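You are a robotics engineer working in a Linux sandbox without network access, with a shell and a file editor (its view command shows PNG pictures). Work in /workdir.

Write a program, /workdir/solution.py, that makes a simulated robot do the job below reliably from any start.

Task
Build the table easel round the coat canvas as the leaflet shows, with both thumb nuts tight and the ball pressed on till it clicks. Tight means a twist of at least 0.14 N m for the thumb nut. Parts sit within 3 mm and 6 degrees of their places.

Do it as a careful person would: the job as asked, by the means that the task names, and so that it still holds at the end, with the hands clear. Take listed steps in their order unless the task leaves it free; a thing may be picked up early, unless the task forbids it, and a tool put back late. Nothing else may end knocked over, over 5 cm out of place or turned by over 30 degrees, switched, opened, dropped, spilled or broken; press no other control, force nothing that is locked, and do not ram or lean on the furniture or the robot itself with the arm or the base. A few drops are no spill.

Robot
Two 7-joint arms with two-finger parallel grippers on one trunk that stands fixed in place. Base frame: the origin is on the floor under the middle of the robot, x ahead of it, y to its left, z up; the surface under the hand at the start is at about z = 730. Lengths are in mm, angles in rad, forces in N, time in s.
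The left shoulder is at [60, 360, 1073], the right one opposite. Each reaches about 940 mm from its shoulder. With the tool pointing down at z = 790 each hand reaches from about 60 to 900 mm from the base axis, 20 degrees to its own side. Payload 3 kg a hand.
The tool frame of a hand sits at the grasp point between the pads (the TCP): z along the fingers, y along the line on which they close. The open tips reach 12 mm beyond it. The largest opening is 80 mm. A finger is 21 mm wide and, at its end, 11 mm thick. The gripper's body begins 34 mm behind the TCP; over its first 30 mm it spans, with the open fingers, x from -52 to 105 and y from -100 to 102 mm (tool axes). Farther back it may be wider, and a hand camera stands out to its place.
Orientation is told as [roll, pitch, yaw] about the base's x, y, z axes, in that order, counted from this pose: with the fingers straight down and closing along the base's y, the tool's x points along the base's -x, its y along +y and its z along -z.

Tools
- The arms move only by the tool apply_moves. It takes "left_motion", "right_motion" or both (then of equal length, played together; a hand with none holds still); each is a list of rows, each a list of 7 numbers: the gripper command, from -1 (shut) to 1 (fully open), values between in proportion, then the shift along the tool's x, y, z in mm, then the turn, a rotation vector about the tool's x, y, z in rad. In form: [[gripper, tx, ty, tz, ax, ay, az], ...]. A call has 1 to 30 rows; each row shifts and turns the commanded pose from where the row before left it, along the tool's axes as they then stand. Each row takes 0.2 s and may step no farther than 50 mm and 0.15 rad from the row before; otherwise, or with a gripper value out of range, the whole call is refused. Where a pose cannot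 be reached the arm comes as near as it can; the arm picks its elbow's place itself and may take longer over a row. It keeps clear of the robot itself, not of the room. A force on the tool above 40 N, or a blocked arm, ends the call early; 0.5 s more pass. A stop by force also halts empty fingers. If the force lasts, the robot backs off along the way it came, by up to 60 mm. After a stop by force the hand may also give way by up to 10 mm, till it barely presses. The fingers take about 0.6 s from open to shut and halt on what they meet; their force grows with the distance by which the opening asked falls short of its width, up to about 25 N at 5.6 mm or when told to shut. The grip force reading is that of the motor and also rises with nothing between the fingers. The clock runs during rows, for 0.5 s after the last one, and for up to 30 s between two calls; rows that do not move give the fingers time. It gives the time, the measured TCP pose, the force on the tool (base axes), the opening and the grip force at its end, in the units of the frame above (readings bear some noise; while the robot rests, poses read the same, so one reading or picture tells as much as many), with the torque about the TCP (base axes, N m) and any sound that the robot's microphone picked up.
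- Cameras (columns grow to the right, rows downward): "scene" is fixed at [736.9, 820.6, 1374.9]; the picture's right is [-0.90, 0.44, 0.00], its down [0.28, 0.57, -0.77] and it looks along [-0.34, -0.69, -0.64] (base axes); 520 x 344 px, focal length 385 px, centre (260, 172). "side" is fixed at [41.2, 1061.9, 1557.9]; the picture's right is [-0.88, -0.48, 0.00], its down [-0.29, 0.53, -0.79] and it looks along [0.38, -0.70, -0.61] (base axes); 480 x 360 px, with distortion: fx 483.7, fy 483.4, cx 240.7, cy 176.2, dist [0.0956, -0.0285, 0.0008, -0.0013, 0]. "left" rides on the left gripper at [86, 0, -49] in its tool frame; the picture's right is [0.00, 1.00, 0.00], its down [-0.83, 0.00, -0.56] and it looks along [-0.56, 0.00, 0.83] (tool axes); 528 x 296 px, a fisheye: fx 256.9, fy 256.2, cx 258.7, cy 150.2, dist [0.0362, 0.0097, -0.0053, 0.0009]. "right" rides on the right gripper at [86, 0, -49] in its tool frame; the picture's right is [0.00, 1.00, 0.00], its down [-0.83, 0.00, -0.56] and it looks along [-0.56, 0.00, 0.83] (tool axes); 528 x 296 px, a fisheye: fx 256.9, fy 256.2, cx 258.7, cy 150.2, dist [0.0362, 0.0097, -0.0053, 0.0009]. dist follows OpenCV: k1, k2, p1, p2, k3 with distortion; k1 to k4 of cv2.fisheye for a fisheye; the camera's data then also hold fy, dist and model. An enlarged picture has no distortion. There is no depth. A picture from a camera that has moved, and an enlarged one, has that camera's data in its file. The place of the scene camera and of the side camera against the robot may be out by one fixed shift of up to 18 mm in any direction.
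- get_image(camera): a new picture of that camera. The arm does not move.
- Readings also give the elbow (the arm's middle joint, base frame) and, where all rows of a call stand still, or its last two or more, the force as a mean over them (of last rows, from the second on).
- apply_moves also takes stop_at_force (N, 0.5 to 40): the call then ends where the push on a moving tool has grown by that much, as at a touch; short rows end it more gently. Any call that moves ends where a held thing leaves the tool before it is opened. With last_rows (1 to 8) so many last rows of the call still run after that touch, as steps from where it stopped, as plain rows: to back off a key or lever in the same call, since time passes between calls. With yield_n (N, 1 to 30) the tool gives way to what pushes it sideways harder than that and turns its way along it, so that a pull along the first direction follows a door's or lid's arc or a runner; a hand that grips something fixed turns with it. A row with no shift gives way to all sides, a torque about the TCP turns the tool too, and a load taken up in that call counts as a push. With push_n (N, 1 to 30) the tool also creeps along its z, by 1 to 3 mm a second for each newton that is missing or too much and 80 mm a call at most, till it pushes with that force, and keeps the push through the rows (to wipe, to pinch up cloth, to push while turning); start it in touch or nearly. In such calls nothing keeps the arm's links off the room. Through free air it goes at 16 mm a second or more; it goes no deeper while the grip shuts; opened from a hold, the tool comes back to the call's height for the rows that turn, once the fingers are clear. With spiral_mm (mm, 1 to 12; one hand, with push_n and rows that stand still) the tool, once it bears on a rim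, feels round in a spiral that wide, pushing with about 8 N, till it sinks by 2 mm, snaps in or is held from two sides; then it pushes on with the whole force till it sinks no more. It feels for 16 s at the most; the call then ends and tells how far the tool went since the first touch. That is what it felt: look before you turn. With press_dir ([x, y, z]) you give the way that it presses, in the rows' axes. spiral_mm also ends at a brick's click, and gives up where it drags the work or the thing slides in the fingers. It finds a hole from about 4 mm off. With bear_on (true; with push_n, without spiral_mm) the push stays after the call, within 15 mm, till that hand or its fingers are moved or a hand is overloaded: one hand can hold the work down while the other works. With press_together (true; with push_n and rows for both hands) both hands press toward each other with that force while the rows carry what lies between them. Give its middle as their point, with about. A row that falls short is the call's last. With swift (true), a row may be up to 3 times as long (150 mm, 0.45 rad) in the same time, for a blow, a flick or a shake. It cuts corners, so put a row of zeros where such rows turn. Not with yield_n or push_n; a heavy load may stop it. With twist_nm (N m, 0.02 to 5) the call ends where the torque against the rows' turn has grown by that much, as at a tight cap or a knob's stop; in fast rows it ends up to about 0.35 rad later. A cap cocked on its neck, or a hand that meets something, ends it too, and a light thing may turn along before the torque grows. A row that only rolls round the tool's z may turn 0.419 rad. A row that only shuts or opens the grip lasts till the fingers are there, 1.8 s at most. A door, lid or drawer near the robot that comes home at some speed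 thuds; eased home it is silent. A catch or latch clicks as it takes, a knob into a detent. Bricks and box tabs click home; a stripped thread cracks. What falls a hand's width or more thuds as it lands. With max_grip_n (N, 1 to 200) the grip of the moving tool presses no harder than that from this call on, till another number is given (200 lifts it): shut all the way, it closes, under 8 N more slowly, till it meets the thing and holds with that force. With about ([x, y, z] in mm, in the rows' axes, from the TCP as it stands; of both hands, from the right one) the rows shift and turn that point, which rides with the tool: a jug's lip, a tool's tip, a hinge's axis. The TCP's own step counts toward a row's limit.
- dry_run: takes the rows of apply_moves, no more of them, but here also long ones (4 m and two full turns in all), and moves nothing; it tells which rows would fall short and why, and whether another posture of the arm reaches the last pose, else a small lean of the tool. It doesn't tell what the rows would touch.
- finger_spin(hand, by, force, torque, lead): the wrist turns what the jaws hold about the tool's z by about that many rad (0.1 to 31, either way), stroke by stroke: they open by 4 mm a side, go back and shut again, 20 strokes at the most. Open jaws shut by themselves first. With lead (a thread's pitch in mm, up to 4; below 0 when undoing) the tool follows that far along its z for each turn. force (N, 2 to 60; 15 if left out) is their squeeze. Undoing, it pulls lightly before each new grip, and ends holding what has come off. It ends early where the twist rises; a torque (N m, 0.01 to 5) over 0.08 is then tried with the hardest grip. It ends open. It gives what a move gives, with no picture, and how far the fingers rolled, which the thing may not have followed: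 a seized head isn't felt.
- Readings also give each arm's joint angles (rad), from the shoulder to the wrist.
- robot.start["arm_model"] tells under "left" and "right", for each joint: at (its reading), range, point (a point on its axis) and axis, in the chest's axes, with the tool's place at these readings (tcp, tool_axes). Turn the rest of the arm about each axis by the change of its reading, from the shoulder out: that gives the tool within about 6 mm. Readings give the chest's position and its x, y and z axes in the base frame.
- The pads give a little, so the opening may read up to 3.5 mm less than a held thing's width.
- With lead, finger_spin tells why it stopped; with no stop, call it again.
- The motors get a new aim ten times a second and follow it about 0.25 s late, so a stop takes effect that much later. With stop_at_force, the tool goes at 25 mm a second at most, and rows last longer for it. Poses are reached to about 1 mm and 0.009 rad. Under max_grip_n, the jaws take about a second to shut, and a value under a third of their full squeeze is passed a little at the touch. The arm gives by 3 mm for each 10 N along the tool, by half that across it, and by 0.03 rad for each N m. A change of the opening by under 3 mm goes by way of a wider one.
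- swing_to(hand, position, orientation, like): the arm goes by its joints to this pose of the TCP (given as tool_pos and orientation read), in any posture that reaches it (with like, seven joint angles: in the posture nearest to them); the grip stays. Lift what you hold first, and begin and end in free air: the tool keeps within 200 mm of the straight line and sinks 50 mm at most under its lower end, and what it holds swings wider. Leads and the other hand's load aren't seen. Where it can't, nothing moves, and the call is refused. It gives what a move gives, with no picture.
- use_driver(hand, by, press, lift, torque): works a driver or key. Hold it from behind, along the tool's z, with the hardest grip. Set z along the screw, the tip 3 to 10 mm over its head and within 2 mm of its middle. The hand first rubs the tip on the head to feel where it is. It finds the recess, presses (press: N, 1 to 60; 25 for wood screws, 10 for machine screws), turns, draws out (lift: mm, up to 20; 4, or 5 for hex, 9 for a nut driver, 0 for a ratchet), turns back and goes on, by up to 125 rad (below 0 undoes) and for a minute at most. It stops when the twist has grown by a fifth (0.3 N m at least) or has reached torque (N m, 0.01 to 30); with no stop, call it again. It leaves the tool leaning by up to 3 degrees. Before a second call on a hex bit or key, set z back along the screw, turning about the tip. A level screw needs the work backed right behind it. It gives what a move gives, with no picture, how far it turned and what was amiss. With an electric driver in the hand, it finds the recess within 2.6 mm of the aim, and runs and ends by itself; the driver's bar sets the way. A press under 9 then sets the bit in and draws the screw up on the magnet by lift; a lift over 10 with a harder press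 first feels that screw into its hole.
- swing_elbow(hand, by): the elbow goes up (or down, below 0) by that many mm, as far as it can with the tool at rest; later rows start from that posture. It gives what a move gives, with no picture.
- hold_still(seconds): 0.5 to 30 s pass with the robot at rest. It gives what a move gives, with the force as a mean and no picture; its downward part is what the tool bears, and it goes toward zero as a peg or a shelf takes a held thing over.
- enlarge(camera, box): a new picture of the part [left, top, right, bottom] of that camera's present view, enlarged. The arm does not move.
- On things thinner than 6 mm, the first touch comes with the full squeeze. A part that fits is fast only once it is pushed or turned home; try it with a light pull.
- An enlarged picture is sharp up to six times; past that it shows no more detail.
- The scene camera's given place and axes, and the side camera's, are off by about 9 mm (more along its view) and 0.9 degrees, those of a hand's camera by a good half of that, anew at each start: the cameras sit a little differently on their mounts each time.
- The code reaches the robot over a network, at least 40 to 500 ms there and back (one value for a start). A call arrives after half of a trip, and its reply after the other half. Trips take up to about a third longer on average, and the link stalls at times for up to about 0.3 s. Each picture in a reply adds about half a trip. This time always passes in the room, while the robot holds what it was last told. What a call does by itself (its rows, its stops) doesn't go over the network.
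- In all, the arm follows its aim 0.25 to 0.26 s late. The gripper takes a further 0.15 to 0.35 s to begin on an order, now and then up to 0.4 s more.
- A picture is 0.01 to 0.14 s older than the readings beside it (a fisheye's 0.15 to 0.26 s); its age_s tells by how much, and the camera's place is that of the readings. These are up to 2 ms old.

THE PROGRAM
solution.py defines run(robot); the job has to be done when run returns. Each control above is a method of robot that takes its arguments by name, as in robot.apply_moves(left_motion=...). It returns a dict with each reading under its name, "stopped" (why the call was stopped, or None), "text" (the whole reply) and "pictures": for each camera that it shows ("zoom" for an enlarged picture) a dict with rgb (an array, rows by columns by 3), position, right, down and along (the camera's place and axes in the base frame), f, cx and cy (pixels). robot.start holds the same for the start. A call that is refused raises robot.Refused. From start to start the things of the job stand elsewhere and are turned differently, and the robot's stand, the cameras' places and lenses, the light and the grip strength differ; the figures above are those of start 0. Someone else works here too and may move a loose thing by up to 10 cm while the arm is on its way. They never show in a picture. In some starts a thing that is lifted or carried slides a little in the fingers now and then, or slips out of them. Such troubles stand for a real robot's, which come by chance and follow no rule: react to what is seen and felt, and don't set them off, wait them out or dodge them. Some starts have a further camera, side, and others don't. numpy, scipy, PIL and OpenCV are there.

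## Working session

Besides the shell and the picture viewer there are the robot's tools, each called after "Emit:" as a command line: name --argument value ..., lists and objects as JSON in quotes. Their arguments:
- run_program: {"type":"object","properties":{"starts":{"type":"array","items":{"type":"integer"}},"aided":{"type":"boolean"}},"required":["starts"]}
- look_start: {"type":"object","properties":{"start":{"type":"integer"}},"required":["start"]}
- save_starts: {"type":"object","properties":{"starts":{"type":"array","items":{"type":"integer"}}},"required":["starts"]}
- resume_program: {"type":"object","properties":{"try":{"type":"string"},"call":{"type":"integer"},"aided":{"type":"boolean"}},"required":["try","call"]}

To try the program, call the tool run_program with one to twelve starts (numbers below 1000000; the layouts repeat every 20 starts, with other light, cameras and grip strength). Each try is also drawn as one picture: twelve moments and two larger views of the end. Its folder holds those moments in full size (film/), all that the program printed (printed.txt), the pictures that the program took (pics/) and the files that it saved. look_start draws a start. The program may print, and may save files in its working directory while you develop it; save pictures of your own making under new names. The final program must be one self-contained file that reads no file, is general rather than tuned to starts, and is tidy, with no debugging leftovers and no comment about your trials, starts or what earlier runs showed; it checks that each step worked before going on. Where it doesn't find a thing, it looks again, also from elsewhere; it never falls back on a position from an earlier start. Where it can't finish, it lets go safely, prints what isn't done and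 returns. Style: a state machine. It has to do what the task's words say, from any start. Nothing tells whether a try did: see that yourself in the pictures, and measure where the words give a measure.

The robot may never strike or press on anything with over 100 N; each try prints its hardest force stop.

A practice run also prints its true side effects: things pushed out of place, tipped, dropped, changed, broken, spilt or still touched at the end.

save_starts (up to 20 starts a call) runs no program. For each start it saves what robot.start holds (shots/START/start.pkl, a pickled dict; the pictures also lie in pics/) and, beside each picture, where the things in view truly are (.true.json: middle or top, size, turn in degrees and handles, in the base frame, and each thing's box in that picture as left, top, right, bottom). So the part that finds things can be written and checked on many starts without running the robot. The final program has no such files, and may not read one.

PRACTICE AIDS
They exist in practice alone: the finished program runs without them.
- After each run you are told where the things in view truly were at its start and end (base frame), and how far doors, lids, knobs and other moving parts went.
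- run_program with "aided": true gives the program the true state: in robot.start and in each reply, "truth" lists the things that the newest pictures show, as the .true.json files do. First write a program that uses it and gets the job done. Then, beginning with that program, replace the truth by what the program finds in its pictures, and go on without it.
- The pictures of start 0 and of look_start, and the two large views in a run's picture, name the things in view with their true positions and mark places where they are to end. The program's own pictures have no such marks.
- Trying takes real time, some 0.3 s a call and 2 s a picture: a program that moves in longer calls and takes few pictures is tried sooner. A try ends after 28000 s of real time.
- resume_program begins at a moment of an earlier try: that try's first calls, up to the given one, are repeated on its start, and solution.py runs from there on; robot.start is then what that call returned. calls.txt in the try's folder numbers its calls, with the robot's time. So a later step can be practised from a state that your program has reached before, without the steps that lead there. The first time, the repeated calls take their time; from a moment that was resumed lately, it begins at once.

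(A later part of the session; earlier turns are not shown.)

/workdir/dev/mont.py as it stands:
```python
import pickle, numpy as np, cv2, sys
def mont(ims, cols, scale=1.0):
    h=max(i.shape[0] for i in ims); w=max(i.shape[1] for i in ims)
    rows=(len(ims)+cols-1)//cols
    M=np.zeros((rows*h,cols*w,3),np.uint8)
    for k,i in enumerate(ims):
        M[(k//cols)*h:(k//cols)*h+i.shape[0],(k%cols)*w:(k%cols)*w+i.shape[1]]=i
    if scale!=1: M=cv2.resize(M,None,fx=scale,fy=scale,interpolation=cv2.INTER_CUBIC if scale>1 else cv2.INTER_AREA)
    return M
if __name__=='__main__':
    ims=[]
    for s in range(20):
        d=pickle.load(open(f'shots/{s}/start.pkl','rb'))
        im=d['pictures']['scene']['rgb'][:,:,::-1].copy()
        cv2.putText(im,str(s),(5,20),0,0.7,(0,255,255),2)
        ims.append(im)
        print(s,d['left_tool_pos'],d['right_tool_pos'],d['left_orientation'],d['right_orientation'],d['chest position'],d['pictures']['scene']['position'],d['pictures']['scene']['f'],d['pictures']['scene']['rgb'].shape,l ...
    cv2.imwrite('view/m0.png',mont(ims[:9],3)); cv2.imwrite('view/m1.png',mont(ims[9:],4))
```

```bash
cd /workdir && cat src/k_builder.py; cat dev/harness.py; cat dev/lib.py; cat dev/lg.sh; cat dev/ed.py
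```

```text
# ---------------------------------------------------------------------------
# The state machine
# ---------------------------------------------------------------------------

State = enum.Enum('State', 'SURVEY NEXT_STEP FIND PICK CARRY HAND_OVER PUT_DOWN ALIGN INSERT CONFIRM '
                           'SCREW VERIFY PUSH RECOVER DONE GIVE_UP')
PATIENCE = 9               # how often one step may come back to the same state


class Builder:
    """Builds the easel step by step. Each state is a method that gives the next state."""

    def __init__(self, robot):
        self.rig, self.world = Rig(robot), World()
        self.scout = Scout(self.rig, self.world)
        self.state = State.SURVEY
        self.built = {}                    # step name: its part
        self.visits = Counter()            # of each state, in the present step
        self.index = self.part = self.views = self.option = self.arm = self.failed = None

    def run(self):
        while self.state not in (State.DONE, State.GIVE_UP):
            checkpoint(self)  # dev
            self.visits[self.state] += 1
            try:
                self.state = getattr(self, self.state.name.lower())()
            except Trouble as trouble:
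                print(f'{self.state.name}: {trouble}')
                note('TROUBLE', trouble)  # dev
                self.failed = self.failed if self.state is State.RECOVER else self.state
                self.state = State.RECOVER
            if self.visits[self.state] >= PATIENCE:
                self.state = State.GIVE_UP

    # ----- where the present step's part belongs -----

    @property
    def step(self):
        return STEPS[self.index]

    def place(self, offset=(0, 0, 0)):
        """The part's pose at an offset from its place, going by how the parts that carry it really stand."""
        step = self.step
        poses = [self.built[name].pose @ inv(PLACES[name]) @ step.place @ frame(offset) for name in step.on]
        if len(poses) == 1:
            return poses[0]
        right, left = (apply(pose, y * Y) for pose, y in zip(poses, SIDE_Y.values()))
        return tool_frame((right + left) / 2, poses[0][:3, 2] + poses[1][:3, 2], left - right)

    def berth(self):
        return easel_berth(self.world, self.rig, self.part, self.step, self.place())

    def shortfall(self):
        """How far the part still is from its place, along its way in."""
        return apply(inv(self.place()), self.part.pose[:3, 3]) @ unit(self.step.way[0])

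    # ----- states -----

    def survey(self):
        self.scout.survey()
        self.built['box'] = self.scout.box
        return State.NEXT_STEP

    def next_step(self):
        self.visits.clear()
        self.index = next((i for i, step in enumerate(STEPS) if step.name not in self.built), None)
        return State.DONE if self.index is None else State.FIND

    def find(self):
        """Look at the part, and choose a grip from which it can go on to its place."""
        self.part, self.views = self.scout.find(self.step.kind, self.place()[:3, 3])
        route = plan_route(self.world, self.rig, self.part, plan_takes(self.world, self.rig, self.part), self.berth())
        if not route:
            raise Trouble(f'the {self.step.name} cannot be gripped where it lies')
        self.option = route.option.before
        note('part', p6(self.part.pose), 'plan', route.by, self.option.arm.side, self.option.cost, route.option.cost, 'grip', p6(self.option.grip.pose), 'z', self.option.tool[:3, 2], self.option.opening)  # dev
        return State.PICK

    def pick(self):
        take, part = self.option, self.part
        arm = self.arm = self.scout.take_turn(take.arm)
        arm.set_opening(take.opening)
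        travel(self.world, arm, take.tool @ frame(-STROKE * Z))
        view, others = arm.picture(part.centre, 2 * part.shape.radius + 30), self.scout.known(part)
        pose = fit(part.shape, part.pose, [*self.views, view], (2, 1.5, 1, 0.7), (2, 2, 1, 0.003, 0.003, 0.03), others)
        share, count = agreement(part.shape, pose, [view], others, 1.0)
        note('last look', p6(inv(part.pose) @ pose), share, count)  # dev
        snap('pick', [*self.views, view], [(part.shape, pose)], others)  # dev
        if count > 15 and share < 0.45:
            raise Trouble(f'the {self.step.name} is no longer where it was')
        grasp(arm, part, pose @ inv(part.pose) @ take.tool, take.grip)
        arm.move(shifted(arm.aim, 15 * Z), shifted(arm.aim, 60 * Z))
        return State.CARRY

    def carry(self):
        """Take the part to where it waits at the easel, or else see to a change of the grip."""
        arm, berth = self.arm, self.berth()
        route = plan_route(self.world, self.rig, self.part, [Option(0, arm, Grip(arm.grasp, arm.width, 0))], berth)
        if not route:
            raise Trouble(f'the {self.step.name} cannot go on as it is held')
        self.option = route.option
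        note('route', route.by, route.option.cost, 'z', route.option.tool[:3, 2], 'x', route.option.tool[:3, 0], route.option.opening, route.option.stop)  # dev
        if route.by != 'direct':
            return State.HAND_OVER if route.by == 'hand_over' else State.PUT_DOWN
        arm.grasp = inv(berth.way[0]) @ self.option.tool
        travel(self.world, arm, berth.way[-1] @ arm.grasp)
        return State.ALIGN

    def hand_over(self):
        giver, taker, part, passing = self.arm, self.option.arm, self.part, self.option
        self.scout.take_turn(giver)
        if not any(try_travel(self.world, giver, pose) for pose in meetings(self.world, giver, passing)):
            raise Trouble('the hands find no place to meet')
        taker.set_opening(passing.opening)
        planned = giver.grasp
        self.measure_grasp(self.watch(outline_points(part), [part], []))
        if (np.array(gap(inv(planned), inv(giver.grasp))) > (2.5, 0.08)).any():
            return State.CARRY
        moved = (giver.pose @ inv(giver.grasp) - giver.pose @ inv(planned))[:3, 3]
        tool = giver.pose @ passing.tool
        tool = tool @ frame((moved @ tool[:3, 1]) * Y)
        travel(self.world, taker, tool @ frame(-STROKE * Z))
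        hold = inv(giver.pose @ inv(planned)) @ giver.pose @ passing.tool
        grasp(taker, part, tool, passing.grip._replace(pose=hold))
        self.arm = taker
        release(self.world, giver, giver.width + PASSING_SPARE)
        park(self.world, giver)
        return State.CARRY

    def put_down(self):
        arm, put = self.arm, self.option
        self.scout.take_turn(arm)
        travel(self.world, arm, shifted(put.tool, 60 * Z))
        if not (arm.feel(shifted(put.tool, 8 * Z), 3) or arm.feel(shifted(put.tool, -8 * Z), 3, pace=1.2)):
            raise Trouble('the table was not felt')
        note('put', p6(inv(put.tool) @ arm.pose))  # dev
        release(self.world, arm, put.opening)
        return State.FIND

    def watch(self, points, but, ahead):
        """Pictures of some points: one from the working hand, and two from the free one, clear of the poses ahead."""
        watcher, middle = self.rig.other(self.arm), points.mean(0)
        size = 2 * np.linalg.norm(points - middle, axis=1).max() + 60
        taken = []

        def dislike(directions):
            return 0.5 * np.abs(directions[:, 2] - 0.5) + sum(
                5 * np.maximum(np.abs(directions @ unit(view.eye - middle)) - 0.55, 0) for view in taken)

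        for _ in range(2):
            if go_and_see(self.world, watcher, points, max(170, size), dislike, but, ahead, (54, 41, 29, 17)):
                taken.append(watcher.picture(middle, size))
        return [self.arm.picture(middle, size), *taken]

    def play(self):
        """The certainty of the held part's pose: it can slide between the pads and turn about their line."""
        tilt = 0.05 if self.part.kind in ROUND else 0.003
        return certainty((4, 0.2, 4, tilt, 0.1, tilt), self.part, self.arm.pose)

    def measure_grasp(self, views):
        arm, part = self.arm, self.part
        slides = [np.eye(4), *[frame(d * axis) for d in (-6, 6) for axis in (X, Z)], turn(0.13 * Y), turn(-0.13 * Y)]
        starts = [arm.pose @ slide @ inv(arm.grasp) for slide in slides]
        pose, share = best_fit(part.shape, starts, views, self.scout.known(part), self.play())
        note('in hand', p6(inv(arm.pose) @ pose @ arm.grasp), share)  # dev
        snap('held', views, [(part.shape, pose)], self.scout.known(part))  # dev
        part.pose, arm.grasp = pose, inv(pose) @ arm.pose

    def track_box(self, views):
        """The box can slide: renew its pose, and that of all that is built on it."""
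        box = self.built['box']
        others = self.scout.known(box)
        starts = [shifted(box.pose, offset) for offset in (0 * X, 6 * X, -6 * X, 6 * Y, -6 * Y)]
        pose, share = best_fit(box.shape, starts, views, others, (4, 4, 0.7, 0.001, 0.001, 0.03))
        count = agreement(box.shape, pose, views, others)[1]
        note('box', p6(pose), share, count)  # dev
        if count > 80 and share > 0.45:
            change = pose @ inv(box.pose)
            for part in self.built.values():
                part.pose = change @ part.pose

    def measure_together(self, views, weights):
        """Renew the poses of the part and of those that carry it from the same pictures."""
        things = {self.part: weights}
        for name in self.step.on:
            support = self.built[name]
            before = support.pose  # dev
            if name == 'box':
                things[support] = certainty((2, 2, 2, 0.001, 0.001, 0.01))
            else:
                nominal = self.built['box'].pose @ PLACES[name]
                things[support] = certainty((1.5, 1.5, 1.5, 0.02, 0.02, 0.02), support, support.pose)
                support.pose, share = best_fit(support.shape, [support.pose, nominal], views, self.scout.known(support), things[support])
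                note('support', name, p6(inv(before) @ support.pose), share)  # dev
        compare(things, views, [thing for thing in self.world.things if thing.kind not in ('mat', 'room')])
        note('supports', [p6(inv(self.built['box'].pose @ PLACES[name]) @ self.built[name].pose) for name in self.step.on])  # dev
        snap(self.state.name, views, [(t.shape, t.pose) for t in things], self.scout.known())  # dev

    def glance(self):
        """A picture of the part from each hand as it stands, after a wider one of the box."""
        views = [arm.picture(self.part.centre, 2 * self.part.shape.radius + 60) for arm in self.rig.arms]
        self.track_box([*views, self.rig.other(self.arm).picture(self.built['box'].centre, 280)])
        return views

    def align(self):
        """Measure how the part lies in the fingers and against its place."""
        arm, part, step = self.arm, self.part, self.step
        ahead = [self.place(offset) @ arm.grasp for offset in offsets_in(step)[::2]]
        ahead += [ahead[0] @ frame(-STROKE * Z)]
        ahead += [ahead[0] @ turn(angle * DEG * Z) for angle in range(30, 360, 30) if step.kind == 'nut']
        entry = apply(self.place(step.way[-1]), part.shape.vertices[::1 + len(part.shape.vertices) // 40])
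        views = self.watch(np.vstack([outline_points(part), entry]), [part, *map(self.built.get, step.on)], ahead)
        planned = arm.grasp
        self.measure_grasp(views)
        self.track_box([*views, self.rig.other(arm).picture(self.built['box'].centre, 280)])
        self.measure_together(views, self.play())
        arm.grasp = inv(part.pose) @ arm.pose
        note('joint', p6(inv(planned) @ arm.grasp))  # dev
        if (np.array(gap(planned, arm.grasp)) > (4, 0.08)).any():
            return State.CARRY
        return State.INSERT

    def astray(self):
        """How far the part's leading end is to the side of its way in."""
        tip, axis = TIPS.get(self.part.kind, np.zeros(3)), unit(self.step.way[0])
        place = self.place(self.shortfall() * axis)
        return np.linalg.norm(np.cross(apply(inv(place) @ self.part.pose, tip) - tip, axis))

    def feed(self, short, force, pace, cant=0.0):
        """Advance the part till it is that short of its place; tells whether it got there.

        Where it catches on a rim, it is drawn back a little and tried again just beside.
        """
        arm, axis = self.arm, unit(self.step.way[0])
        across = swing(Z, axis)
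        caught, tries, aside = np.inf, 0, np.zeros(3)

        def tool(distance):
            return self.place(distance * axis + aside) @ turn(cant * X) @ arm.grasp

        while arm.feel(tool(short), force, pace):
            depth = self.shortfall()
            note('  caught', depth, tries, p6(inv(self.place(depth * axis)) @ self.part.pose), self.place()[:3, :3].T @ arm.force)  # dev
            if depth < max(short, 0) + 1.8:
                break
            caught, tries = (depth, 0) if depth < caught - 3 else (caught, tries + 1)
            if tries > 9:
                return False
            aside = 0.33 * np.sqrt(tries) * across @ (np.cos(2.4 * tries), np.sin(2.4 * tries), 0)
            arm.move(tool(depth + 2.8), pace=2)
        note('  fed', p6(inv(self.place()) @ self.part.pose), self.place()[:3, :3].T @ arm.force)  # dev
        return True

    def insert(self):
        """Bring the part to the mouth of its hole, find the way in with a light touch, and push it home."""
        arm, step = self.arm, self.step
        axis, entry = unit(step.way[0]), np.linalg.norm(step.way[0])
        last = LET_GO.get(step.kind, (0,))[self.option.stop] or -4.0
        cant = LEDGE_CANT * np.sign(arm.grasp[1, 3]) * (step.kind == 'ledge')
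        margin = 3.5 + POST_Y * abs(cant)
        self.rig.heard = ''
        for offset in step.way[:0:-1] if self.shortfall() > entry + 8 else ():
            if arm.feel(self.place(offset) @ arm.grasp, 4, pace=2.5):
                raise Trouble(f'the {step.name} met something on its way in')
        arm.feel(self.place((entry + margin) * axis) @ turn(cant * X) @ arm.grasp, 4, pace=2.5)
        if step.kind == 'nut':
            return State.SCREW
        if self.feed(entry - margin, 2.5, 0.5, cant):
            arm.feel(self.place((entry - margin) * axis) @ arm.grasp, 10, pace=1.2)
            for short, pace in ((max(last, 4), 3 if entry > 25 else 1.2), (last, 0.7)):
                if self.shortfall() > short + 2.5 and not self.feed(short, PUSH_FORCE.get(step.kind, 8), pace):
                    break
        note('heard', [line for line in self.rig.heard.split('\n') if not line.startswith(('left', 'right', 'chest', 'clock', 'stopped in'))])  # dev
        return State.CONFIRM

    def screw(self):
        arm = self.arm
        note('touch', arm.feel(self.place(-2 * Z) @ arm.grasp, 2.5, 0.5), p6(inv(self.place()) @ self.part.pose))  # dev
        self.confirm_pictures()  # dev
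        arm.held = None
        for _ in range(5):
            reply = self.rig.call('finger_spin', hand=arm.side, by=31.0, force=15.0, torque=NUT_TWIST, lead=NUT_LEAD)
            note('spin', p6(inv(self.place()) @ arm.pose @ inv(arm.grasp)), arm.opening, [line for line in reply['text'].split('\n') if not line.startswith(('left', 'right', 'chest', 'clock'))])  # dev
            self.confirm_pictures()  # dev
            if 'twist' in reply['text']:
                break
        arm.aim, arm.grip = arm.pose, 0.0
        release(self.world, arm, 40)
        return State.VERIFY

    def confirm_pictures(self):  # dev
        snap('nut', self.glance(), [(self.part.shape, self.part.pose)])  # dev

    def confirm(self):
        """Let go only when the pictures show that the part has gone in."""
        arm, step = self.arm, self.step
        views = self.glance()
        self.measure_grasp(views)
        self.measure_together(views, self.play())
        arm.grasp = inv(self.part.pose) @ arm.pose
        note('confirm', p6(inv(self.place()) @ self.part.pose))  # dev
        if self.shortfall() > max(LET_GO.get(step.kind, (0,))) + 2.5 or self.astray() > 3:
            if self.visits[State.CONFIRM] % 3:
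                return State.INSERT
            raise Trouble(f'the {step.name} did not go in')
        release(self.world, arm, self.option.opening)
        return State.VERIFY

    def verify(self):
        """See that the part is there, and how far in."""
        views = self.glance()
        part, place, axis = self.part, self.place(), unit(self.step.way[0])
        weights = certainty((*(0.7 + 3 * np.abs(axis)), 0.02, 0.02, 0.02), part, place)
        starts = [place @ frame(short * axis) for short in np.arange(0, max(self.shortfall(), 0) + 6, 5)]
        part.pose, share = best_fit(part.shape, starts, views, self.scout.known(part), weights)
        self.measure_together(views, weights)
        note('verify', p6(inv(self.place()) @ part.pose), share)  # dev
        if share < 0.5:
            raise Trouble(f'the {self.step.name} is not in its place')
        if self.shortfall() > (1.8 if self.visits[State.PUSH] < 2 else 3):
            return State.PUSH
        part.built_in, self.built[self.step.name] = True, part
        return State.NEXT_STEP

    def push(self):
        """Press the part home with the fingertips."""
        part, axis = self.part, unit(self.step.way[0])
        start = self.shortfall() + 12
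        way = [self.place(short * axis) for short in np.linspace(0, start, int(start / 18) + 2)]
        options = Berth(self.world, self.rig, part, way, (0,)).extend(fresh_options(self.rig.arms, pokes(part.kind)))
        if not options:
            raise Trouble(f'the fingers cannot get at the {self.step.name}')
        arm = self.arm = options[0].arm
        hold = inv(way[0]) @ options[0].tool
        note('push', arm.side, options[0].cost, p6(hold), options[0].tool[:3, 2])  # dev
        self.scout.take_turn(arm)
        arm.set_opening(0)
        travel(self.world, arm, way[-1] @ hold @ frame(-30 * Z))
        arm.move(way[-1] @ hold)
        stopped = arm.feel(frame((self.place(-3 * axis) @ hold)[:3, 3], arm.aim[:3, :3]), PUSH_FORCE.get(part.kind, 8), pace=1.0)
        note('pushed', stopped, p6(inv(way[0]) @ arm.pose @ inv(hold)))  # dev
        arm.move(way[-1] @ hold)
        back_out(self.world, arm)
        arm.set_opening(60)
        return State.VERIFY

    def recover(self):
        """Get the hands clear, and take the step up again from where it stands."""
        world, part = self.world, self.part
        for arm in self.rig.arms:
            if not arm.held:
                get_clear(world, arm)
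        if self.failed is State.SURVEY:
            world.things, world.mat = [], None
            return State.SURVEY
        holder = next((arm for arm in self.rig.arms if arm.held), None)
        at_easel = self.failed in (State.INSERT, State.CONFIRM, State.SCREW, State.PUSH)
        if holder:
            self.arm = holder
            if at_easel:
                offsets = offsets_in(self.step)
                near = np.argmin([gap(self.place(offset), part.pose)[0] for offset in offsets])
                holder.move(*[self.place(offset) @ holder.grasp for offset in offsets[near + 1:] or offsets[-1:]], pace=3)
            elif world.lift(part.shape, part.pose) < 30:
                holder.move(shifted(holder.aim, 50 * Z))
            return State.CARRY
        if at_easel:
            return State.VERIFY
        if part in world.loose() and world.lift(part.shape, part.pose) > 14:
            self.scout.look_for(part)
        return State.FIND


def run(robot):
    cv2.setNumThreads(1)
    Builder(robot).run()
import resource,pickle,json,os,sys,time,types,traceback,glob
np.set_printoptions(precision=2,suppress=True,linewidth=200)
_D=types.SimpleNamespace(n=0,clock=0.0,log=None,stop=None,t0=time.time(),last=None)
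def p6(T): return np.r_[T[:3,3],np.degrees(rotvec(T))].round(2)
def note(*a):
    a=[tuple(round(float(y),2) for y in x) if isinstance(x,tuple) and all(isinstance(y,(int,float,np.number)) for y in x) else round(float(x),2) if isinstance(x,(float,np.floating)) else x for x in a]
    with open('log.txt','a') as f: print(f'[{_D.n} {_D.clock:.0f}s]',*a,file=f)
def snap(tag,views,things,others=()):
    ims=[]
    for view in views:
        im=view.rgb[:,:,::-1].copy()
        for sh,T in things:
            for q in visible_edges(sh,T,view,[o for o in others if o[1] is not T])[1]: cv2.circle(im,tuple(int(round(v*16)) for v in q),14,(0,0,255),-1,cv2.LINE_AA,4)
        ims.append(cv2.resize(im[::-1,::-1],(528,528)))
    if ims:
        os.makedirs('snap',exist_ok=True); cv2.imwrite(f'snap/{_D.n:04d}_{tag}.jpg',np.hstack(ims),[1,92])
        for v in views: v._cache={}
        _dump((views,[(next(k for k,s in SHAPES.items() if s is sh),T) for sh,T in things if any(s is sh for s in SHAPES.values())]),f'snap/{_D.n:04d}_{tag}.pkl')
class _Spy:
    def __init__(s,robot): s._r=robot; s.Refused=robot.Refused; s.start=robot.start
    def __getattr__(s,name):
        f=getattr(s._r,name)
        def call(**k):
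            _D.n+=1
            if time.time()-_D.t0>_D.real+200: print('capped'); raise _Stop()
            try: r=f(**k)
            except s.Refused as e: note('REFUSED',name,e); raise
            _D.clock=r.get('clock',_D.clock); _D.last=r
            with open('replies.txt','a') as o:
                print(_D.n,name,{a:(f'{len(b)} rows' if a.endswith('motion') else b) for a,b in k.items()},' | '.join(l for l in r.get('text','').split('\n') if not any(w in l for w in('elbow','chest'))),file=o)
            return r
        return call
class _P(pickle.Pickler):
    def persistent_id(s,o):
        if isinstance(o,_Spy): return ('robot',)
        if isinstance(o,State): return ('state',o.name)
        if isinstance(o,type) and globals().get(o.__name__) is o and o.__module__==State.__module__: return ('class',o.__name__)
        if isinstance(o,Shape):
            for k,v in SHAPES.items():
                if v is o: return ('shape',k)
            if len(o.solids)==8: return ('fingers',int(round(2*(np.abs(o.solids[0][:,1]).max()-12))))
            if len(o.solids)==len(hand_boxes(10)[0]): return ('hand',int(round(2*np.abs(o.solids[0][:,1]).min())))
        return None
class _Any:
    def __new__(c,*a): return object.__new__(c)
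def _dump(o,fn):
    with open(fn,'wb') as f: _P(f).dump(o)
def _load(fn,robot=None):
    class U(pickle.Unpickler):
        def persistent_load(s,p):
            return robot if p[0]=='robot' else State[p[1]] if p[0]=='state' else globals().get(p[1],_Any) if p[0]=='class' else SHAPES[p[1]] if p[0]=='shape' else finger_shape(p[1]) if p[0]=='fingers' else hand_shape(p[1])
    return U(open(fn,'rb')).load()
class _Stop(Exception): pass
def checkpoint(b):
    os.makedirs('ck',exist_ok=True); name=b.step.name.replace(' ','_') if b.index is not None else '-'
    for v in b.views or (): v._cache={}
    st=b.rig.start; b.rig.start=None; _dump(b,f'ck/{_D.n:04d}_{name}_{b.state.name}.pkl'); b.rig.start=st
    note('==',name,b.state.name,f'cpu {time.process_time():.0f} real {time.time()-_D.t0:.0f} mem {resource.getrusage(0).ru_maxrss//1000}')
    if _D.clock>_D.cap or time.time()-_D.t0>_D.real: print('capped'); raise _Stop()
    if _D.stop and re.search(_D.stop,f'{name} {b.state.name}') and _D.n>_D.n0: raise _Stop()
import re,ctypes
def _one_thread():
        for n in ('scipy_openblas_set_num_threads64_','scipy_openblas_set_num_threads'):
            try: getattr(ctypes.CDLL(l),n)(1)
            except Exception: pass
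_one_thread()
def run(robot):
    cv2.setNumThreads(1)
    cfg=json.load(open('/workdir/dev/cfg.json')); _D.stop=cfg.get('stop'); _D.cap=float(cfg.get('cap',2600)); _D.real=float(cfg.get('real',4000)); spy=_Spy(robot); _D.n0=0
    try:
        if robot.start.get('clock',1)>0.5:
            start=re.search(r'start(\d+)',os.getcwd()).group(1); fn=cfg['resume'][start]
            b=_load(fn,spy); _D.n=_D.n0=int(os.path.basename(fn).split('_')[0]); note('resumed',fn)
            for k in [k for k,v in vars(b).items() if hasattr(Builder,k) or isinstance(v,_Any)]: delattr(b,k)
            for k,v in vars(Builder(types.SimpleNamespace(start=pickle.load(open(f'/workdir/shots/{int(start)%20}/start.pkl','rb'))))).items():
                if k not in vars(b): setattr(b,k,v)
            if cfg.get('state'): b.state=State[cfg['state']]
        else: b=Builder(spy)
        start=re.search(r'start(\d+)',os.getcwd()).group(1)
        if cfg.get('skip'+start): STEPS[:]=[s for s in STEPS if not re.search(cfg['skip'+start],s.name)]
        if cfg.get('script'): exec(open(cfg['script']).read(),{**globals(),'b':b})
        else: b.run(); checkpoint(b)
    except _Stop: print('stopped as asked')
    except Exception: note(traceback.format_exc()); print(traceback.format_exc()[-600:])
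import glob,pickle,sys,time
sys.path.insert(0,'/workdir/dev')
from mont import mont
for _f in sorted(glob.glob('/workdir/src/*.py')): exec(compile(open(_f).read(),_f,'exec'))
np.set_printoptions(precision=2,suppress=True,linewidth=160)
def overlay(view,things,up=1,col=(0,0,255),flip=True,others=(),label=None):
    im=view.rgb[:,:,::-1].copy()
    if up!=1: im=cv2.resize(im,None,fx=up,fy=up,interpolation=cv2.INTER_CUBIC)
    for sh,T in things:
        p,px,n=visible_edges(sh,T,view,others)
        for q in px: cv2.circle(im,tuple(int(round(((v+0.5)*up-0.5)*16)) for v in q),14,col,-1,cv2.LINE_AA,4)
    if flip: im=im[::-1,::-1].copy()
    if label: cv2.putText(im,label,(5,20),0,0.6,(0,255,255),2)
    return im
def p6(T): return np.r_[T[:3,3],np.degrees(rotvec(T))]
def edge_report(sh,T,views,reach=1.2):
    """per straight edge: 3D offset of the real edge from the model's"""
    acc={}
    for v in views:
        p,px,n=visible_edges(sh,T,v)
        if not len(p): continue
        sc=v.scale(apply(T,sh.centre)); off,st=nearest_edges(v,px,n,reach*sc)
        r=pixel_rates(v,apply(T,p),n)@T[:3,:3]/sc
        for i in range(len(p)):
            j=np.flatnonzero((sh.points==p[i]).all(1))
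            if not len(j): continue
            t=np.abs(sh.tangents[j[0]])
            if t.max()<0.99999: continue
            key=tuple('*' if t[a]>0.5 else round(float(p[i,a]),1) for a in range(3))
            acc.setdefault(key,[]).append((*r[i],off[i]/sc,st[i]))
    out=[]
    for k,a in sorted(acc.items(),key=lambda x:str(x[0])):
        a=np.array(a)
        if a[:,4].sum()<5: continue
        s=robust_step(a[:,:3],a[:,3],a[:,4],0.25,np.eye(3)*0.3,np.zeros(3))
        out.append('('+' '.join('*' if k[i]=='*' else f'{k[i]:g}{s[i]:+.1f}' for i in range(3))+')')
    print(' '.join(out))
NAMES={'upright':'easel upright','ledge':'easel ledge','rail':'head rail','mast':'easel mast','drawer':'pencil drawer','clamp':'canvas clamp','ball':'ball finial','peg':'brass peg','nut':'thumb nut','pot':'blue water pot','brush':'short red brush','box':'easel box','canvas':'coat canvas'}
def load_world(run):
    T,C=pickle.load(open(run+'/world.pkl','rb')); w=World()
    for k,P in T: w.add(k,P)
    w.mat=w.things[0]; cams={}
    for s,(o,st) in zip(SIDES,C): cams[s]=Camera(); cams[s].offset=o; cams[s].stretch=st
    return w,cams
def load_views(run,cams=None):
    out=[]; cams=cams or {s:Camera() for s in SIDES}
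    for tag,side,p,arms in pickle.load(open(run+'/log.pkl','rb')):
        v=View(p,cams[side]); v.side=side; v.tag=tag
        v.screens=[((finger_shape if s==side else hand_shape)(round(o)),T) for s,(T,o) in zip(SIDES,arms)]
        out.append(v)
    return out
def vs_truth(s,kind,P):
    c=apply(P,SHAPES[kind].centre)
    t=min([t for t in truth(s) if t['name']==NAMES[kind]],key=lambda t:np.linalg.norm(t['centre']-c))
    return c-t['centre'],np.degrees(np.arccos((P[:3,:3]@(Y if kind=='brush' else Z))[2])),t['tilt']
import json,os
def truth(start):
    out=[]
    for f in ('side','left','right','scene'):
        fn=f'/workdir/shots/{start%20}/pics/000_{f}.true.json'
        if os.path.exists(fn):
            for t in json.load(open(fn))['things']:
                if not any(t['name']==o['name'] and t['centre']==o['centre'] for o in out): out.append(t)
    return out

LIE=rot(np.pi/2*X)
def kit(b):
    def lying(kind,c): return Thing(kind,frame(b+c,LIE)@frame(-SHAPES[kind].centre))
    return [Thing('mat',frame(b+(-47.5,0,0))),Thing('box',frame(b)),lying('upright',(-172.5,237,15)),lying('upright',(-120.5,237,15)),lying('mast',(87.5,236,17)),Thing('canvas',frame(b+(82.5,-275,0))),Thing('brush',frame(b+(5.5,-225,13)))]
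def true_box(start):
    b=np.array([t for t in truth(start) if t['name']=='easel upright'][0]['centre'],float); u=[t['centre'] for t in truth(start) if t['name']=='easel upright']
    b=np.array([np.round((min(x[0] for x in u)+172.5-537.5)/50)*50+537.5,u[0][1]-237,738]); return b
_p6=p6
exec(compile(open('/workdir/dev/harness.py').read(),'harness','exec'))
def note(*a): print(*a)
def snap(*a,**k): pass
def ck(run,pat): return _load(sorted(glob.glob(f'/workdir/runs/{run}*/ck/*{pat}*'))[0])
def snapped(run,pat): return _load(sorted(glob.glob(f'/workdir/runs/{run}*/snap/*{pat}*.pkl'))[0])
#!/bin/bash
# lg.sh RUN [grep-pattern]: compact log
sed -e 's/array(//g; s/\])/]/g; s/  */ /g; s/\[ /[/g; s/ \]/]/g; s/ cpu.*//' /workdir/runs/$1*/log.txt | grep -E "${2:-.}" | cut -c1-${3:-230}
def sub(fn,a,b,n=1):
    fn='/workdir/src/'+fn if '/' not in fn else fn
    s=open(fn).read(); assert s.count(a)>=1,(fn,a[:60]); open(fn,'w').write(s.replace(a,b) if n==0 else s.replace(a,b,n))
def cut(fn,a,b,new):
    """replace from the start of a up to (not including) b; b=None: to the end"""
    fn='/workdir/src/'+fn if '/' not in fn else fn
    s=open(fn).read(); i=s.index(a); j=len(s) if b is None else s.index(b,i+1); open(fn,'w').write(s[:i]+new+s[j:])
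```

```bash
cd /workdir && cat src/f_search.py
```

```text
# ---------------------------------------------------------------------------
# Finding things: by colour and outline first, then by their edges
# ---------------------------------------------------------------------------

MATERIAL = {'box': 'walnut', 'upright': 'beech', 'ledge': 'beech', 'rail': 'beech', 'mast': 'beech',
            'drawer': 'beech', 'clamp': 'walnut', 'ball': 'walnut', 'peg': 'brass', 'nut': 'brass',
            'pot': 'blue', 'brush': 'red'}
# Hue range (degrees in the plane of log red/green and log green/blue) and least saturation.
HUES = {'beech': (28, 78, 0.09), 'walnut': (2, 52, 0.10), 'brass': (60, 135, 0.17), 'blue': (195, 275, 0.13),
        'red': (-25, 60, 0.15)}
MAT_TINT = np.array([-0.30, 0.03, -0.78])      # the mat against the table: two hues and brightness
# The directions, in its own axes, that may point up when a part lies about.
RESTS = {'box': [Z], 'upright': [Y], 'ledge': [Z, -Z, X, -X], 'rail': [Z, -Z, X], 'mast': [X, Y],
         'drawer': [Z, -Z, Y, -Y], 'clamp': [Z - 0.14 * X, 0.15 * X - Z, X, -X, Y, -Y],
         'ball': [Z, -Z, X, X + Z, X - Z], 'peg': [Z, -Z, X], 'nut': [Z, -Z, X, X + Z],
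         'pot': [Z, -Z, X, 2 * Z + X], 'brush': [Z]}
ROUND = {'peg': Z, 'nut': Z, 'ball': Z, 'pot': Z, 'brush': Y}


def ramp(values, low, high):
    return np.clip((values - low) / (high - low), 0, 1)


def tints(view):
    log = np.log(cv2.GaussianBlur(view.rgb.astype(np.float32), (0, 0), 0.8) + 6)
    return np.dstack([log[..., 0] - log[..., 1], log[..., 1] - log[..., 2], log.mean(2)])


def pixel_grid(view, step=1):
    return np.dstack(np.meshgrid(*[np.arange(0, n, step) for n in view.size])).astype(float)


def paint(view, mask, shape, pose, corner=(0, 0)):
    """Mark a shape's outline in a mask whose first pixel is the view's pixel `corner`."""
    for vertices in shape.solids:
        world = apply(pose, vertices)
        if ((world - view.eye) @ view.pose[:3, 2] > 2).any():
            pixels = np.clip(view.project(world) - corner, -2e4, 2e4)
            cv2.fillConvexPoly(mask, cv2.convexHull(np.round(8 * pixels).astype(np.int32)), 1, shift=3)
    return mask


class Colours:
    """How much each pixel of a view looks like each material, where it may show a loose part."""

    def __init__(self, world, view, known):
        self.view = view
        ground = view.at_height(pixel_grid(view, 4), world.mat.pose[2, 3] - MAT_THICKNESS)
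        table = world.on_table(ground) & ((ground - view.eye) @ view.pose[:3, 2] > 0)
        self.free = cv2.resize(table.astype(np.uint8), tuple(view.size), interpolation=cv2.INTER_NEAREST)
        for shape, pose in (*view.screens, *known):
            self.set_aside(shape, pose)
        tint = tints(view)
        on_mat = world.floor(ground) > ground[..., 2] + 1
        whites = (tint[::4, ::4] - on_mat[..., None] * MAT_TINT)[self.free[::4, ::4] > 0]
        white = np.median(whites, 0) if len(whites) > 50 else np.array([0.15, 0.12, 5.1])
        for width in (0.15, 0.08, 0.05, 0.05):
            weight = np.exp(-0.5 * (((whites - white) / (width, width, 0.5)) ** 2).sum(1))
            white = (weight @ whites + 1e-3 * white) / (weight.sum() + 1e-3)
        tint -= white
        hue, depth = np.arctan2(tint[..., 1], tint[..., 0]) / DEG, np.hypot(tint[..., 0], tint[..., 1])
        self.like = {}                     # from 0 to 255
        for material, (low, high, least) in HUES.items():
            off = np.abs(hue - (low + high) / 2)
            likely = ramp(np.minimum(off, np.abs(360 - off)) - (high - low) / 2, 6, -6) * ramp(depth / least, 0.6, 1.4)
            if material == 'walnut':
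                likely *= ramp(tint[..., 2], 0.0, -0.25)
            self.like[material] = (255 * likely).astype(np.uint8)

    def set_aside(self, shape, pose):
        taken = paint(self.view, np.zeros_like(self.free), shape, pose)
        self.free &= 1 - cv2.dilate(taken, np.ones((5, 5), np.uint8))

    def cover(self, kind, pose):
        """Area and colour share (mm^2) within a part's outline, and in a band round it."""
        view, shape = self.view, SHAPES[kind]
        scale = view.scale(apply(pose, shape.centre))
        band, pixels = int(max(3, 4 * scale)), view.project(apply(pose, shape.vertices))
        low = np.clip(pixels.min(0) - band - 2, 0, view.size).astype(int)
        high = np.clip(pixels.max(0) + band + 3, 0, view.size).astype(int)
        if (high <= low).any():
            return np.zeros(4)
        window = np.s_[low[1]:high[1], low[0]:high[0]]
        free, likely = self.free[window] > 0, self.like[MATERIAL[kind]][window] / 255
        if kind in ('drawer', 'box'):
            likely = np.maximum(likely, self.like['brass'][window] / 255)
        outside = 1 - paint(view, np.zeros(free.shape, np.uint8), shape, pose, low)
        away = cv2.distanceTransform(outside, cv2.DIST_L2, 3)
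        inside, round_it = free & (away == 0), free & (away > 1.1) & (away <= band + 1)
        return np.array([inside.sum(), likely[inside].sum(), round_it.sum(), likely[round_it].sum()]) / scale ** 2


def colour_match(kind, pose, colours):
    """Near 1 where the part's colour fills its outline and ends there."""
    area, filled, band, spilt = sum(c.cover(kind, pose) for c in colours)
    return filled / (area + 30) - spilt / (band + 30)


def plan_view(colours, material, points):
    """How much the material shows at a sheet of points, over all views."""
    total, weights = 0, 0.05
    for c in colours:
        pixels = c.view.project_sheet(points)
        steep = unit(c.view.eye - points[::4, ::4])[..., 2].astype(np.float32)
        weight = sample(c.free, pixels) * c.view.contains(pixels) * cv2.resize(steep ** 4, points.shape[1::-1])
        total, weights = total + weight * sample(c.like[material], pixels) / 255, weights + weight
    return (total / weights).astype(np.float32)


def grid_step(kind):
    return 4.0 if SHAPES[kind].radius > 45 else 2.5


@functools.lru_cache(maxsize=None)
def footprints(kind):
    """For each way a part can lie: its pose over its middle, that middle's height, and a template."""
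    shape, step, found = SHAPES[kind], grid_step(kind), []
    middle = shape.cloud.mean(0)
    half = int((shape.radius + 14) / step)
    lifts = (0, 8) if kind in ('upright', 'mast', 'brush') else (0,)      # these may lie on rests
    for rest, (up, lift) in enumerate(itertools.product(RESTS[kind], lifts)):
        upright = kind in ROUND and abs(unit(up) @ ROUND[kind]) > 0.99
        for yaw in np.linspace(0, 2 * np.pi, 1 if upright else 36 if shape.radius > 45 else 12, endpoint=False):
            pose = frame(R=rot(yaw * Z) @ swing(up, Z)) @ frame(-middle)
            mask = np.zeros((2 * half + 1,) * 2, np.uint8)
            for vertices in shape.solids:
                corners = np.round(8 * (apply(pose, vertices)[:, 1::-1] / step + half)).astype(np.int32)
                cv2.fillConvexPoly(mask, cv2.convexHull(corners), 1, shift=3)
            band = cv2.dilate(mask, np.ones((3, 3), np.uint8), iterations=int(8 / step)) - mask
            template = (mask / mask.sum() - band / band.sum()).astype(np.float32)
            found.append((rest, pose, lift - apply(pose, shape.vertices)[:, 2].min(), template))
    return found


def guesses(world, kind, colours, middle, half, places):
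    """Likely poses of a part within a rectangle, in lists that share one place."""
    axes = [np.arange(m - h, m + h, grid_step(kind)) for m, h in zip(middle, half)]
    ground = np.dstack([*np.meshgrid(*axes, indexing='ij'), np.zeros((len(axes[0]), len(axes[1])))])
    ground[..., 2] = cv2.dilate(world.floor(ground), np.ones((5, 5), np.uint8))
    sheets, peaks = {}, []
    for rest, pose, height, template in footprints(kind):
        lift = 4 * round(height / 4)
        if lift not in sheets:
            sheets[lift] = plan_view(colours, MATERIAL[kind], ground + lift * Z)
        scores = cv2.matchTemplate(np.pad(sheets[lift], len(template) // 2), template, cv2.TM_CCORR)
        for _ in range(places):
            i, j = np.unravel_index(scores.argmax(), scores.shape)
            peaks.append((scores[i, j], rest, shifted(pose, ground[i, j] + height * Z)))
            scores[max(i - 7, 0):i + 8, max(j - 7, 0):j + 8] = -1
    found, shape = [], SHAPES[kind]
    for score, rest, pose in sorted(peaks, key=lambda peak: -peak[0]):
        here = apply(pose, shape.centre)
        place = next((p for p in found if np.linalg.norm((p[0] - here)[:2]) < max(18, 0.4 * shape.radius)), None)
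        if not place and len(found) < places and score > 0.25:
            found.append((here, score, [(rest, pose)]))
        elif place and score > 0.65 * place[1]:
            alike = [other for r, other in place[2] if r == rest]
            if len(alike) < 4 and all(gap(other, pose)[1] > 1.0 for other in alike):
                place[2].append((rest, pose))
    return [[pose for _, pose in poses] for _, _, poses in found]


def best_views(views, point, count):
    """The views that show a point largest."""
    seen = [view for view in views if view.contains(view.project(point), 10) and not view.hidden(point[None])[0]]
    return sorted(seen, key=lambda view: -view.scale(point))[:count]


def lookalikes(kind, pose):
    """The pose, and others in which the part would show much the same outline."""
    shape = SHAPES[kind]
    if kind == 'ball':
        return [pose]
    middle = frame(np.median(shape.cloud, 0) if kind == 'drawer' else shape.cloud.mean(0))
    turns = [np.pi * X] if kind in ROUND else [np.pi * X, np.pi * Y, np.pi * Z]
    turns += [np.pi / 2 * Z, -np.pi / 2 * Z] * (kind in ('clamp', 'upright'))
    poses = [pose] + [pose @ middle @ turn(vector) @ inv(middle) for vector in turns]
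    length = np.eye(3)[np.ptp(shape.vertices, axis=0).argmax()]
    return poses + [pose @ frame(d * length) for d in (-6, 6) if shape.radius > 45]


def identify(world, kind, poses, colours, others):
    """Fit each guess of how a part lies; gives the best one's score and pose."""
    shape = SHAPES[kind]
    views = best_views([c.view for c in colours], apply(poses[0], shape.centre), 4)
    others = [(s, T) for s, T in others
              if any(screened(view.eye, apply(poses[0], shape.vertices), [(s, T)]).any() for view in views)]

    def rating(pose):
        share, count = agreement(shape, pose, views, others)
        lift = world.lift(shape, pose)
        return share + colour_match(kind, pose, colours) - 0.05 * max(-lift - 2, lift - 10, 0), share * count

    def ranked(poses, reaches):
        poses = [fit(shape, pose, views, reaches, (6, 6, 5, 0.2, 0.2, 0.25), others) for pose in poses]
        scores, supports = np.array([rating(pose) for pose in poses]).T
        return [(scores[i] / 2, poses[i]) for i in np.argsort(-scores - 0.6 * supports / (supports.max() + 1))]

    poses = [pose for _, pose in ranked(poses, (6, 4, 3, 2, 1.5))]
    poses = [pose for _, pose in ranked(lookalikes(kind, poses[0]) + poses[1:3], (3, 2, 1.5, 1))]
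    return ranked(poses[:2], (1.5, 1, 0.7, 0.7))[0]


def find_parts(world, kinds, views, known, middle, half, hint=None):
    """Look for parts of the listed kinds within a rectangle; gives (kind, pose) of those found.

    known lists the solids that are accounted for; hint is a thing as it was last seen.
    Large parts are settled first.
    """
    known, found = list(known), []
    colours = [Colours(world, view, known) for view in views]
    for group in (('box',), ('drawer', 'ledge'), ('rail', 'upright'), ('mast', 'clamp', 'pot'),
                  ('brush',), ('nut', 'peg', 'ball')):
        wanted, rated = [kind for kind in kinds if kind in group], []
        for kind in set(wanted):
            places = 1 + sum(MATERIAL[other] == MATERIAL[kind] for other in wanted)
            starts = guesses(world, kind, colours, middle, half, places)
            if hint and hint.kind == kind:
                starts = [[hint.pose, *poses] for poses in starts[:1]] + starts[1:] or [[hint.pose]]
            for poses in starts:
                rated.append((*identify(world, kind, poses, colours, known), kind))
        for score, pose, kind in sorted(rated, key=lambda entry: -entry[0]):
            if kind in wanted and score > 0.5 and colour_match(kind, pose, colours) > 0.35:
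                wanted.remove(kind)
                found.append((kind, pose))
                known.append((SHAPES[kind], pose))
                for c in colours:
                    c.set_aside(SHAPES[kind], pose)
    return found


def lay_flat(world, kind, pose, views, others):
    """The nearest pose in which a part lies squarely on the table, if the pictures allow it; else its own."""
    shape, up = SHAPES[kind], pose[2, :3]
    rests = [*unit(RESTS[kind]), *np.eye(3), *-np.eye(3)]
    if kind in ROUND:
        rests = [ROUND[kind], -ROUND[kind], unit(up * (1 - ROUND[kind]))]
    rest = max(rests, key=lambda rest: rest @ up)
    if rest @ up < (0.85 if kind == 'ball' else 0.97):
        return pose
    flat = nudge(pose, apply(pose, shape.centre), np.r_[0, 0, 0, rotvec(swing(pose[:3, :3] @ rest, Z))])
    lift = world.lift(shape, flat)
    flat = fit(shape, shifted(flat, -lift * (lift < 4) * Z), views, (1.5, 1, 0.7),
               (3, 3, 0.2 if lift < 4 else 2, 0.001, 0.001, 0.1), others)
    shares = [agreement(shape, T, views, others, 0.8)[0] for T in (flat, pose)]
    note('lay flat', kind, np.degrees(np.arccos(min(rest @ up, 1))), lift, tuple(shares))  # dev
    return flat if shares[0] > shares[1] - 0.04 else pose


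def find_mat(views):
    """The pose of the one large green rectangle on the table, or None."""
    step = 6.0
    axes = np.arange(0, 1300, step), np.arange(-900, 900, step)
    ground = np.dstack([*np.meshgrid(*axes, indexing='ij'), np.full((len(axes[0]), len(axes[1])), TABLE_HEIGHT)])
    total, weights = 0, 0.01
    for view in views:
        pixels = view.project_sheet(ground)
        free = np.zeros(view.rgb.shape[:2], np.uint8)
        for shape, pose in view.screens:
            paint(view, free, shape, pose)
        weight = view.contains(pixels) * (1.0 - sample(free, pixels))
        tint = sample(tints(view), pixels)
        tint -= np.median(tint[weight > 0], 0)
        total, weights = total + weight * ramp(tint[..., 0], -0.12, -0.24) * (tint[..., 2] < 0), weights + weight
    green, best = (total / weights).astype(np.float32), (0.3, None)
    square = np.dstack(np.meshgrid(*[np.arange(-72, 73) * step] * 2, indexing='ij'))
    for yaw in np.arange(-88, 90, 2) * DEG:
        out = (np.abs(square @ rot(yaw * Z)[:2, :2]) - MAT_HALF).max(2)
        inner, outer = (out < 0) & (out > -25), (out > 0) & (out < 25)
        scores = cv2.filter2D(green, -1, (inner / inner.sum() - outer / outer.sum()).astype(np.float32))
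        if scores.max() > best[0]:
            place = ground[np.unravel_index(scores.argmax(), scores.shape)]
            best = scores.max(), frame(place + MAT_THICKNESS * Z, rot(yaw * Z))
    return best[1]


def face_points(x, *patches):
    """Points on an upright face, for patches given as (y values, z values)."""
    return np.array([(x, y, z) for ys, zs in patches for y in ys for z in zs], float)


# The dark and the blank places of the two printed things.
PRINTS = {
    'leaflet': (apply(PAGE, face_points(0, ((-148, -120, -92), (30, 55, 78)), ((142, 160, 178), (220,)),
                                        ((22, 40, 55), (32,)), ((40,), (55, 70)), ((-80,), (147,)))),
                apply(PAGE, face_points(0, ((-170, -70), (30, 55, 78)), ((142, 160, 178), (197, 250)),
                                        ((0, 80), (32, 70)), ((-108, -52), (147,))))),
    'canvas': (face_points(-8, ((-16, 0, 16), (25, 45, 62)), ((-9, 9), (92, 104))),
               face_points(-8, ((-43, 43), (25, 50, 75, 130)), ((-28, 28), (135,))))}


def find_print(kind, views, around, reach, others=()):
    """The pose of a printed thing that stands within reach (x, y, yaw) of a pose, and its edges' score."""
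    dark, blank = PRINTS[kind]
    signs = np.r_[np.full(len(dark), -1 / len(dark)), np.full(len(blank), 1 / len(blank))]
    shifts = np.array(list(itertools.product(*[np.arange(-r, r + 1, 6.0) for r in reach[:2]], [0])))
    lights = [cv2.GaussianBlur(tints(view)[..., 2], (0, 0), 2.0) for view in views]
    rated = []
    for yaw in np.arange(-reach[2], reach[2] + 1, 3) * DEG:
        points = apply(around, shifts[:, None] + np.vstack([dark, blank]) @ rot(yaw * Z).T)
        scores = 0
        for view, light in zip(views, lights):
            pixels = view.project_sheet(points)
            seen, values = view.contains(pixels), sample(light, pixels)
            mean = (values * seen).sum(1, keepdims=True) / (seen.sum(1, keepdims=True) + 1e-6)
            scores = scores + (np.clip(values - mean, -0.4, 0.4) * seen) @ signs
        rated.append((scores.max(), around @ frame(shifts[scores.argmax()], rot(yaw * Z))))
    shape, fitted = SHAPES[kind], []
    for _, pose in sorted(rated, key=lambda entry: -entry[0])[:3]:
        pose = fit(shape, pose, views, (8, 6, 4, 3, 2, 1.5, 1), (10, 10, 1, 0.002, 0.002, 0.1), others)
        fitted.append((agreement(shape, pose, views, others, 1.0)[0], pose))
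    return max(fitted, key=lambda entry: entry[0])
```

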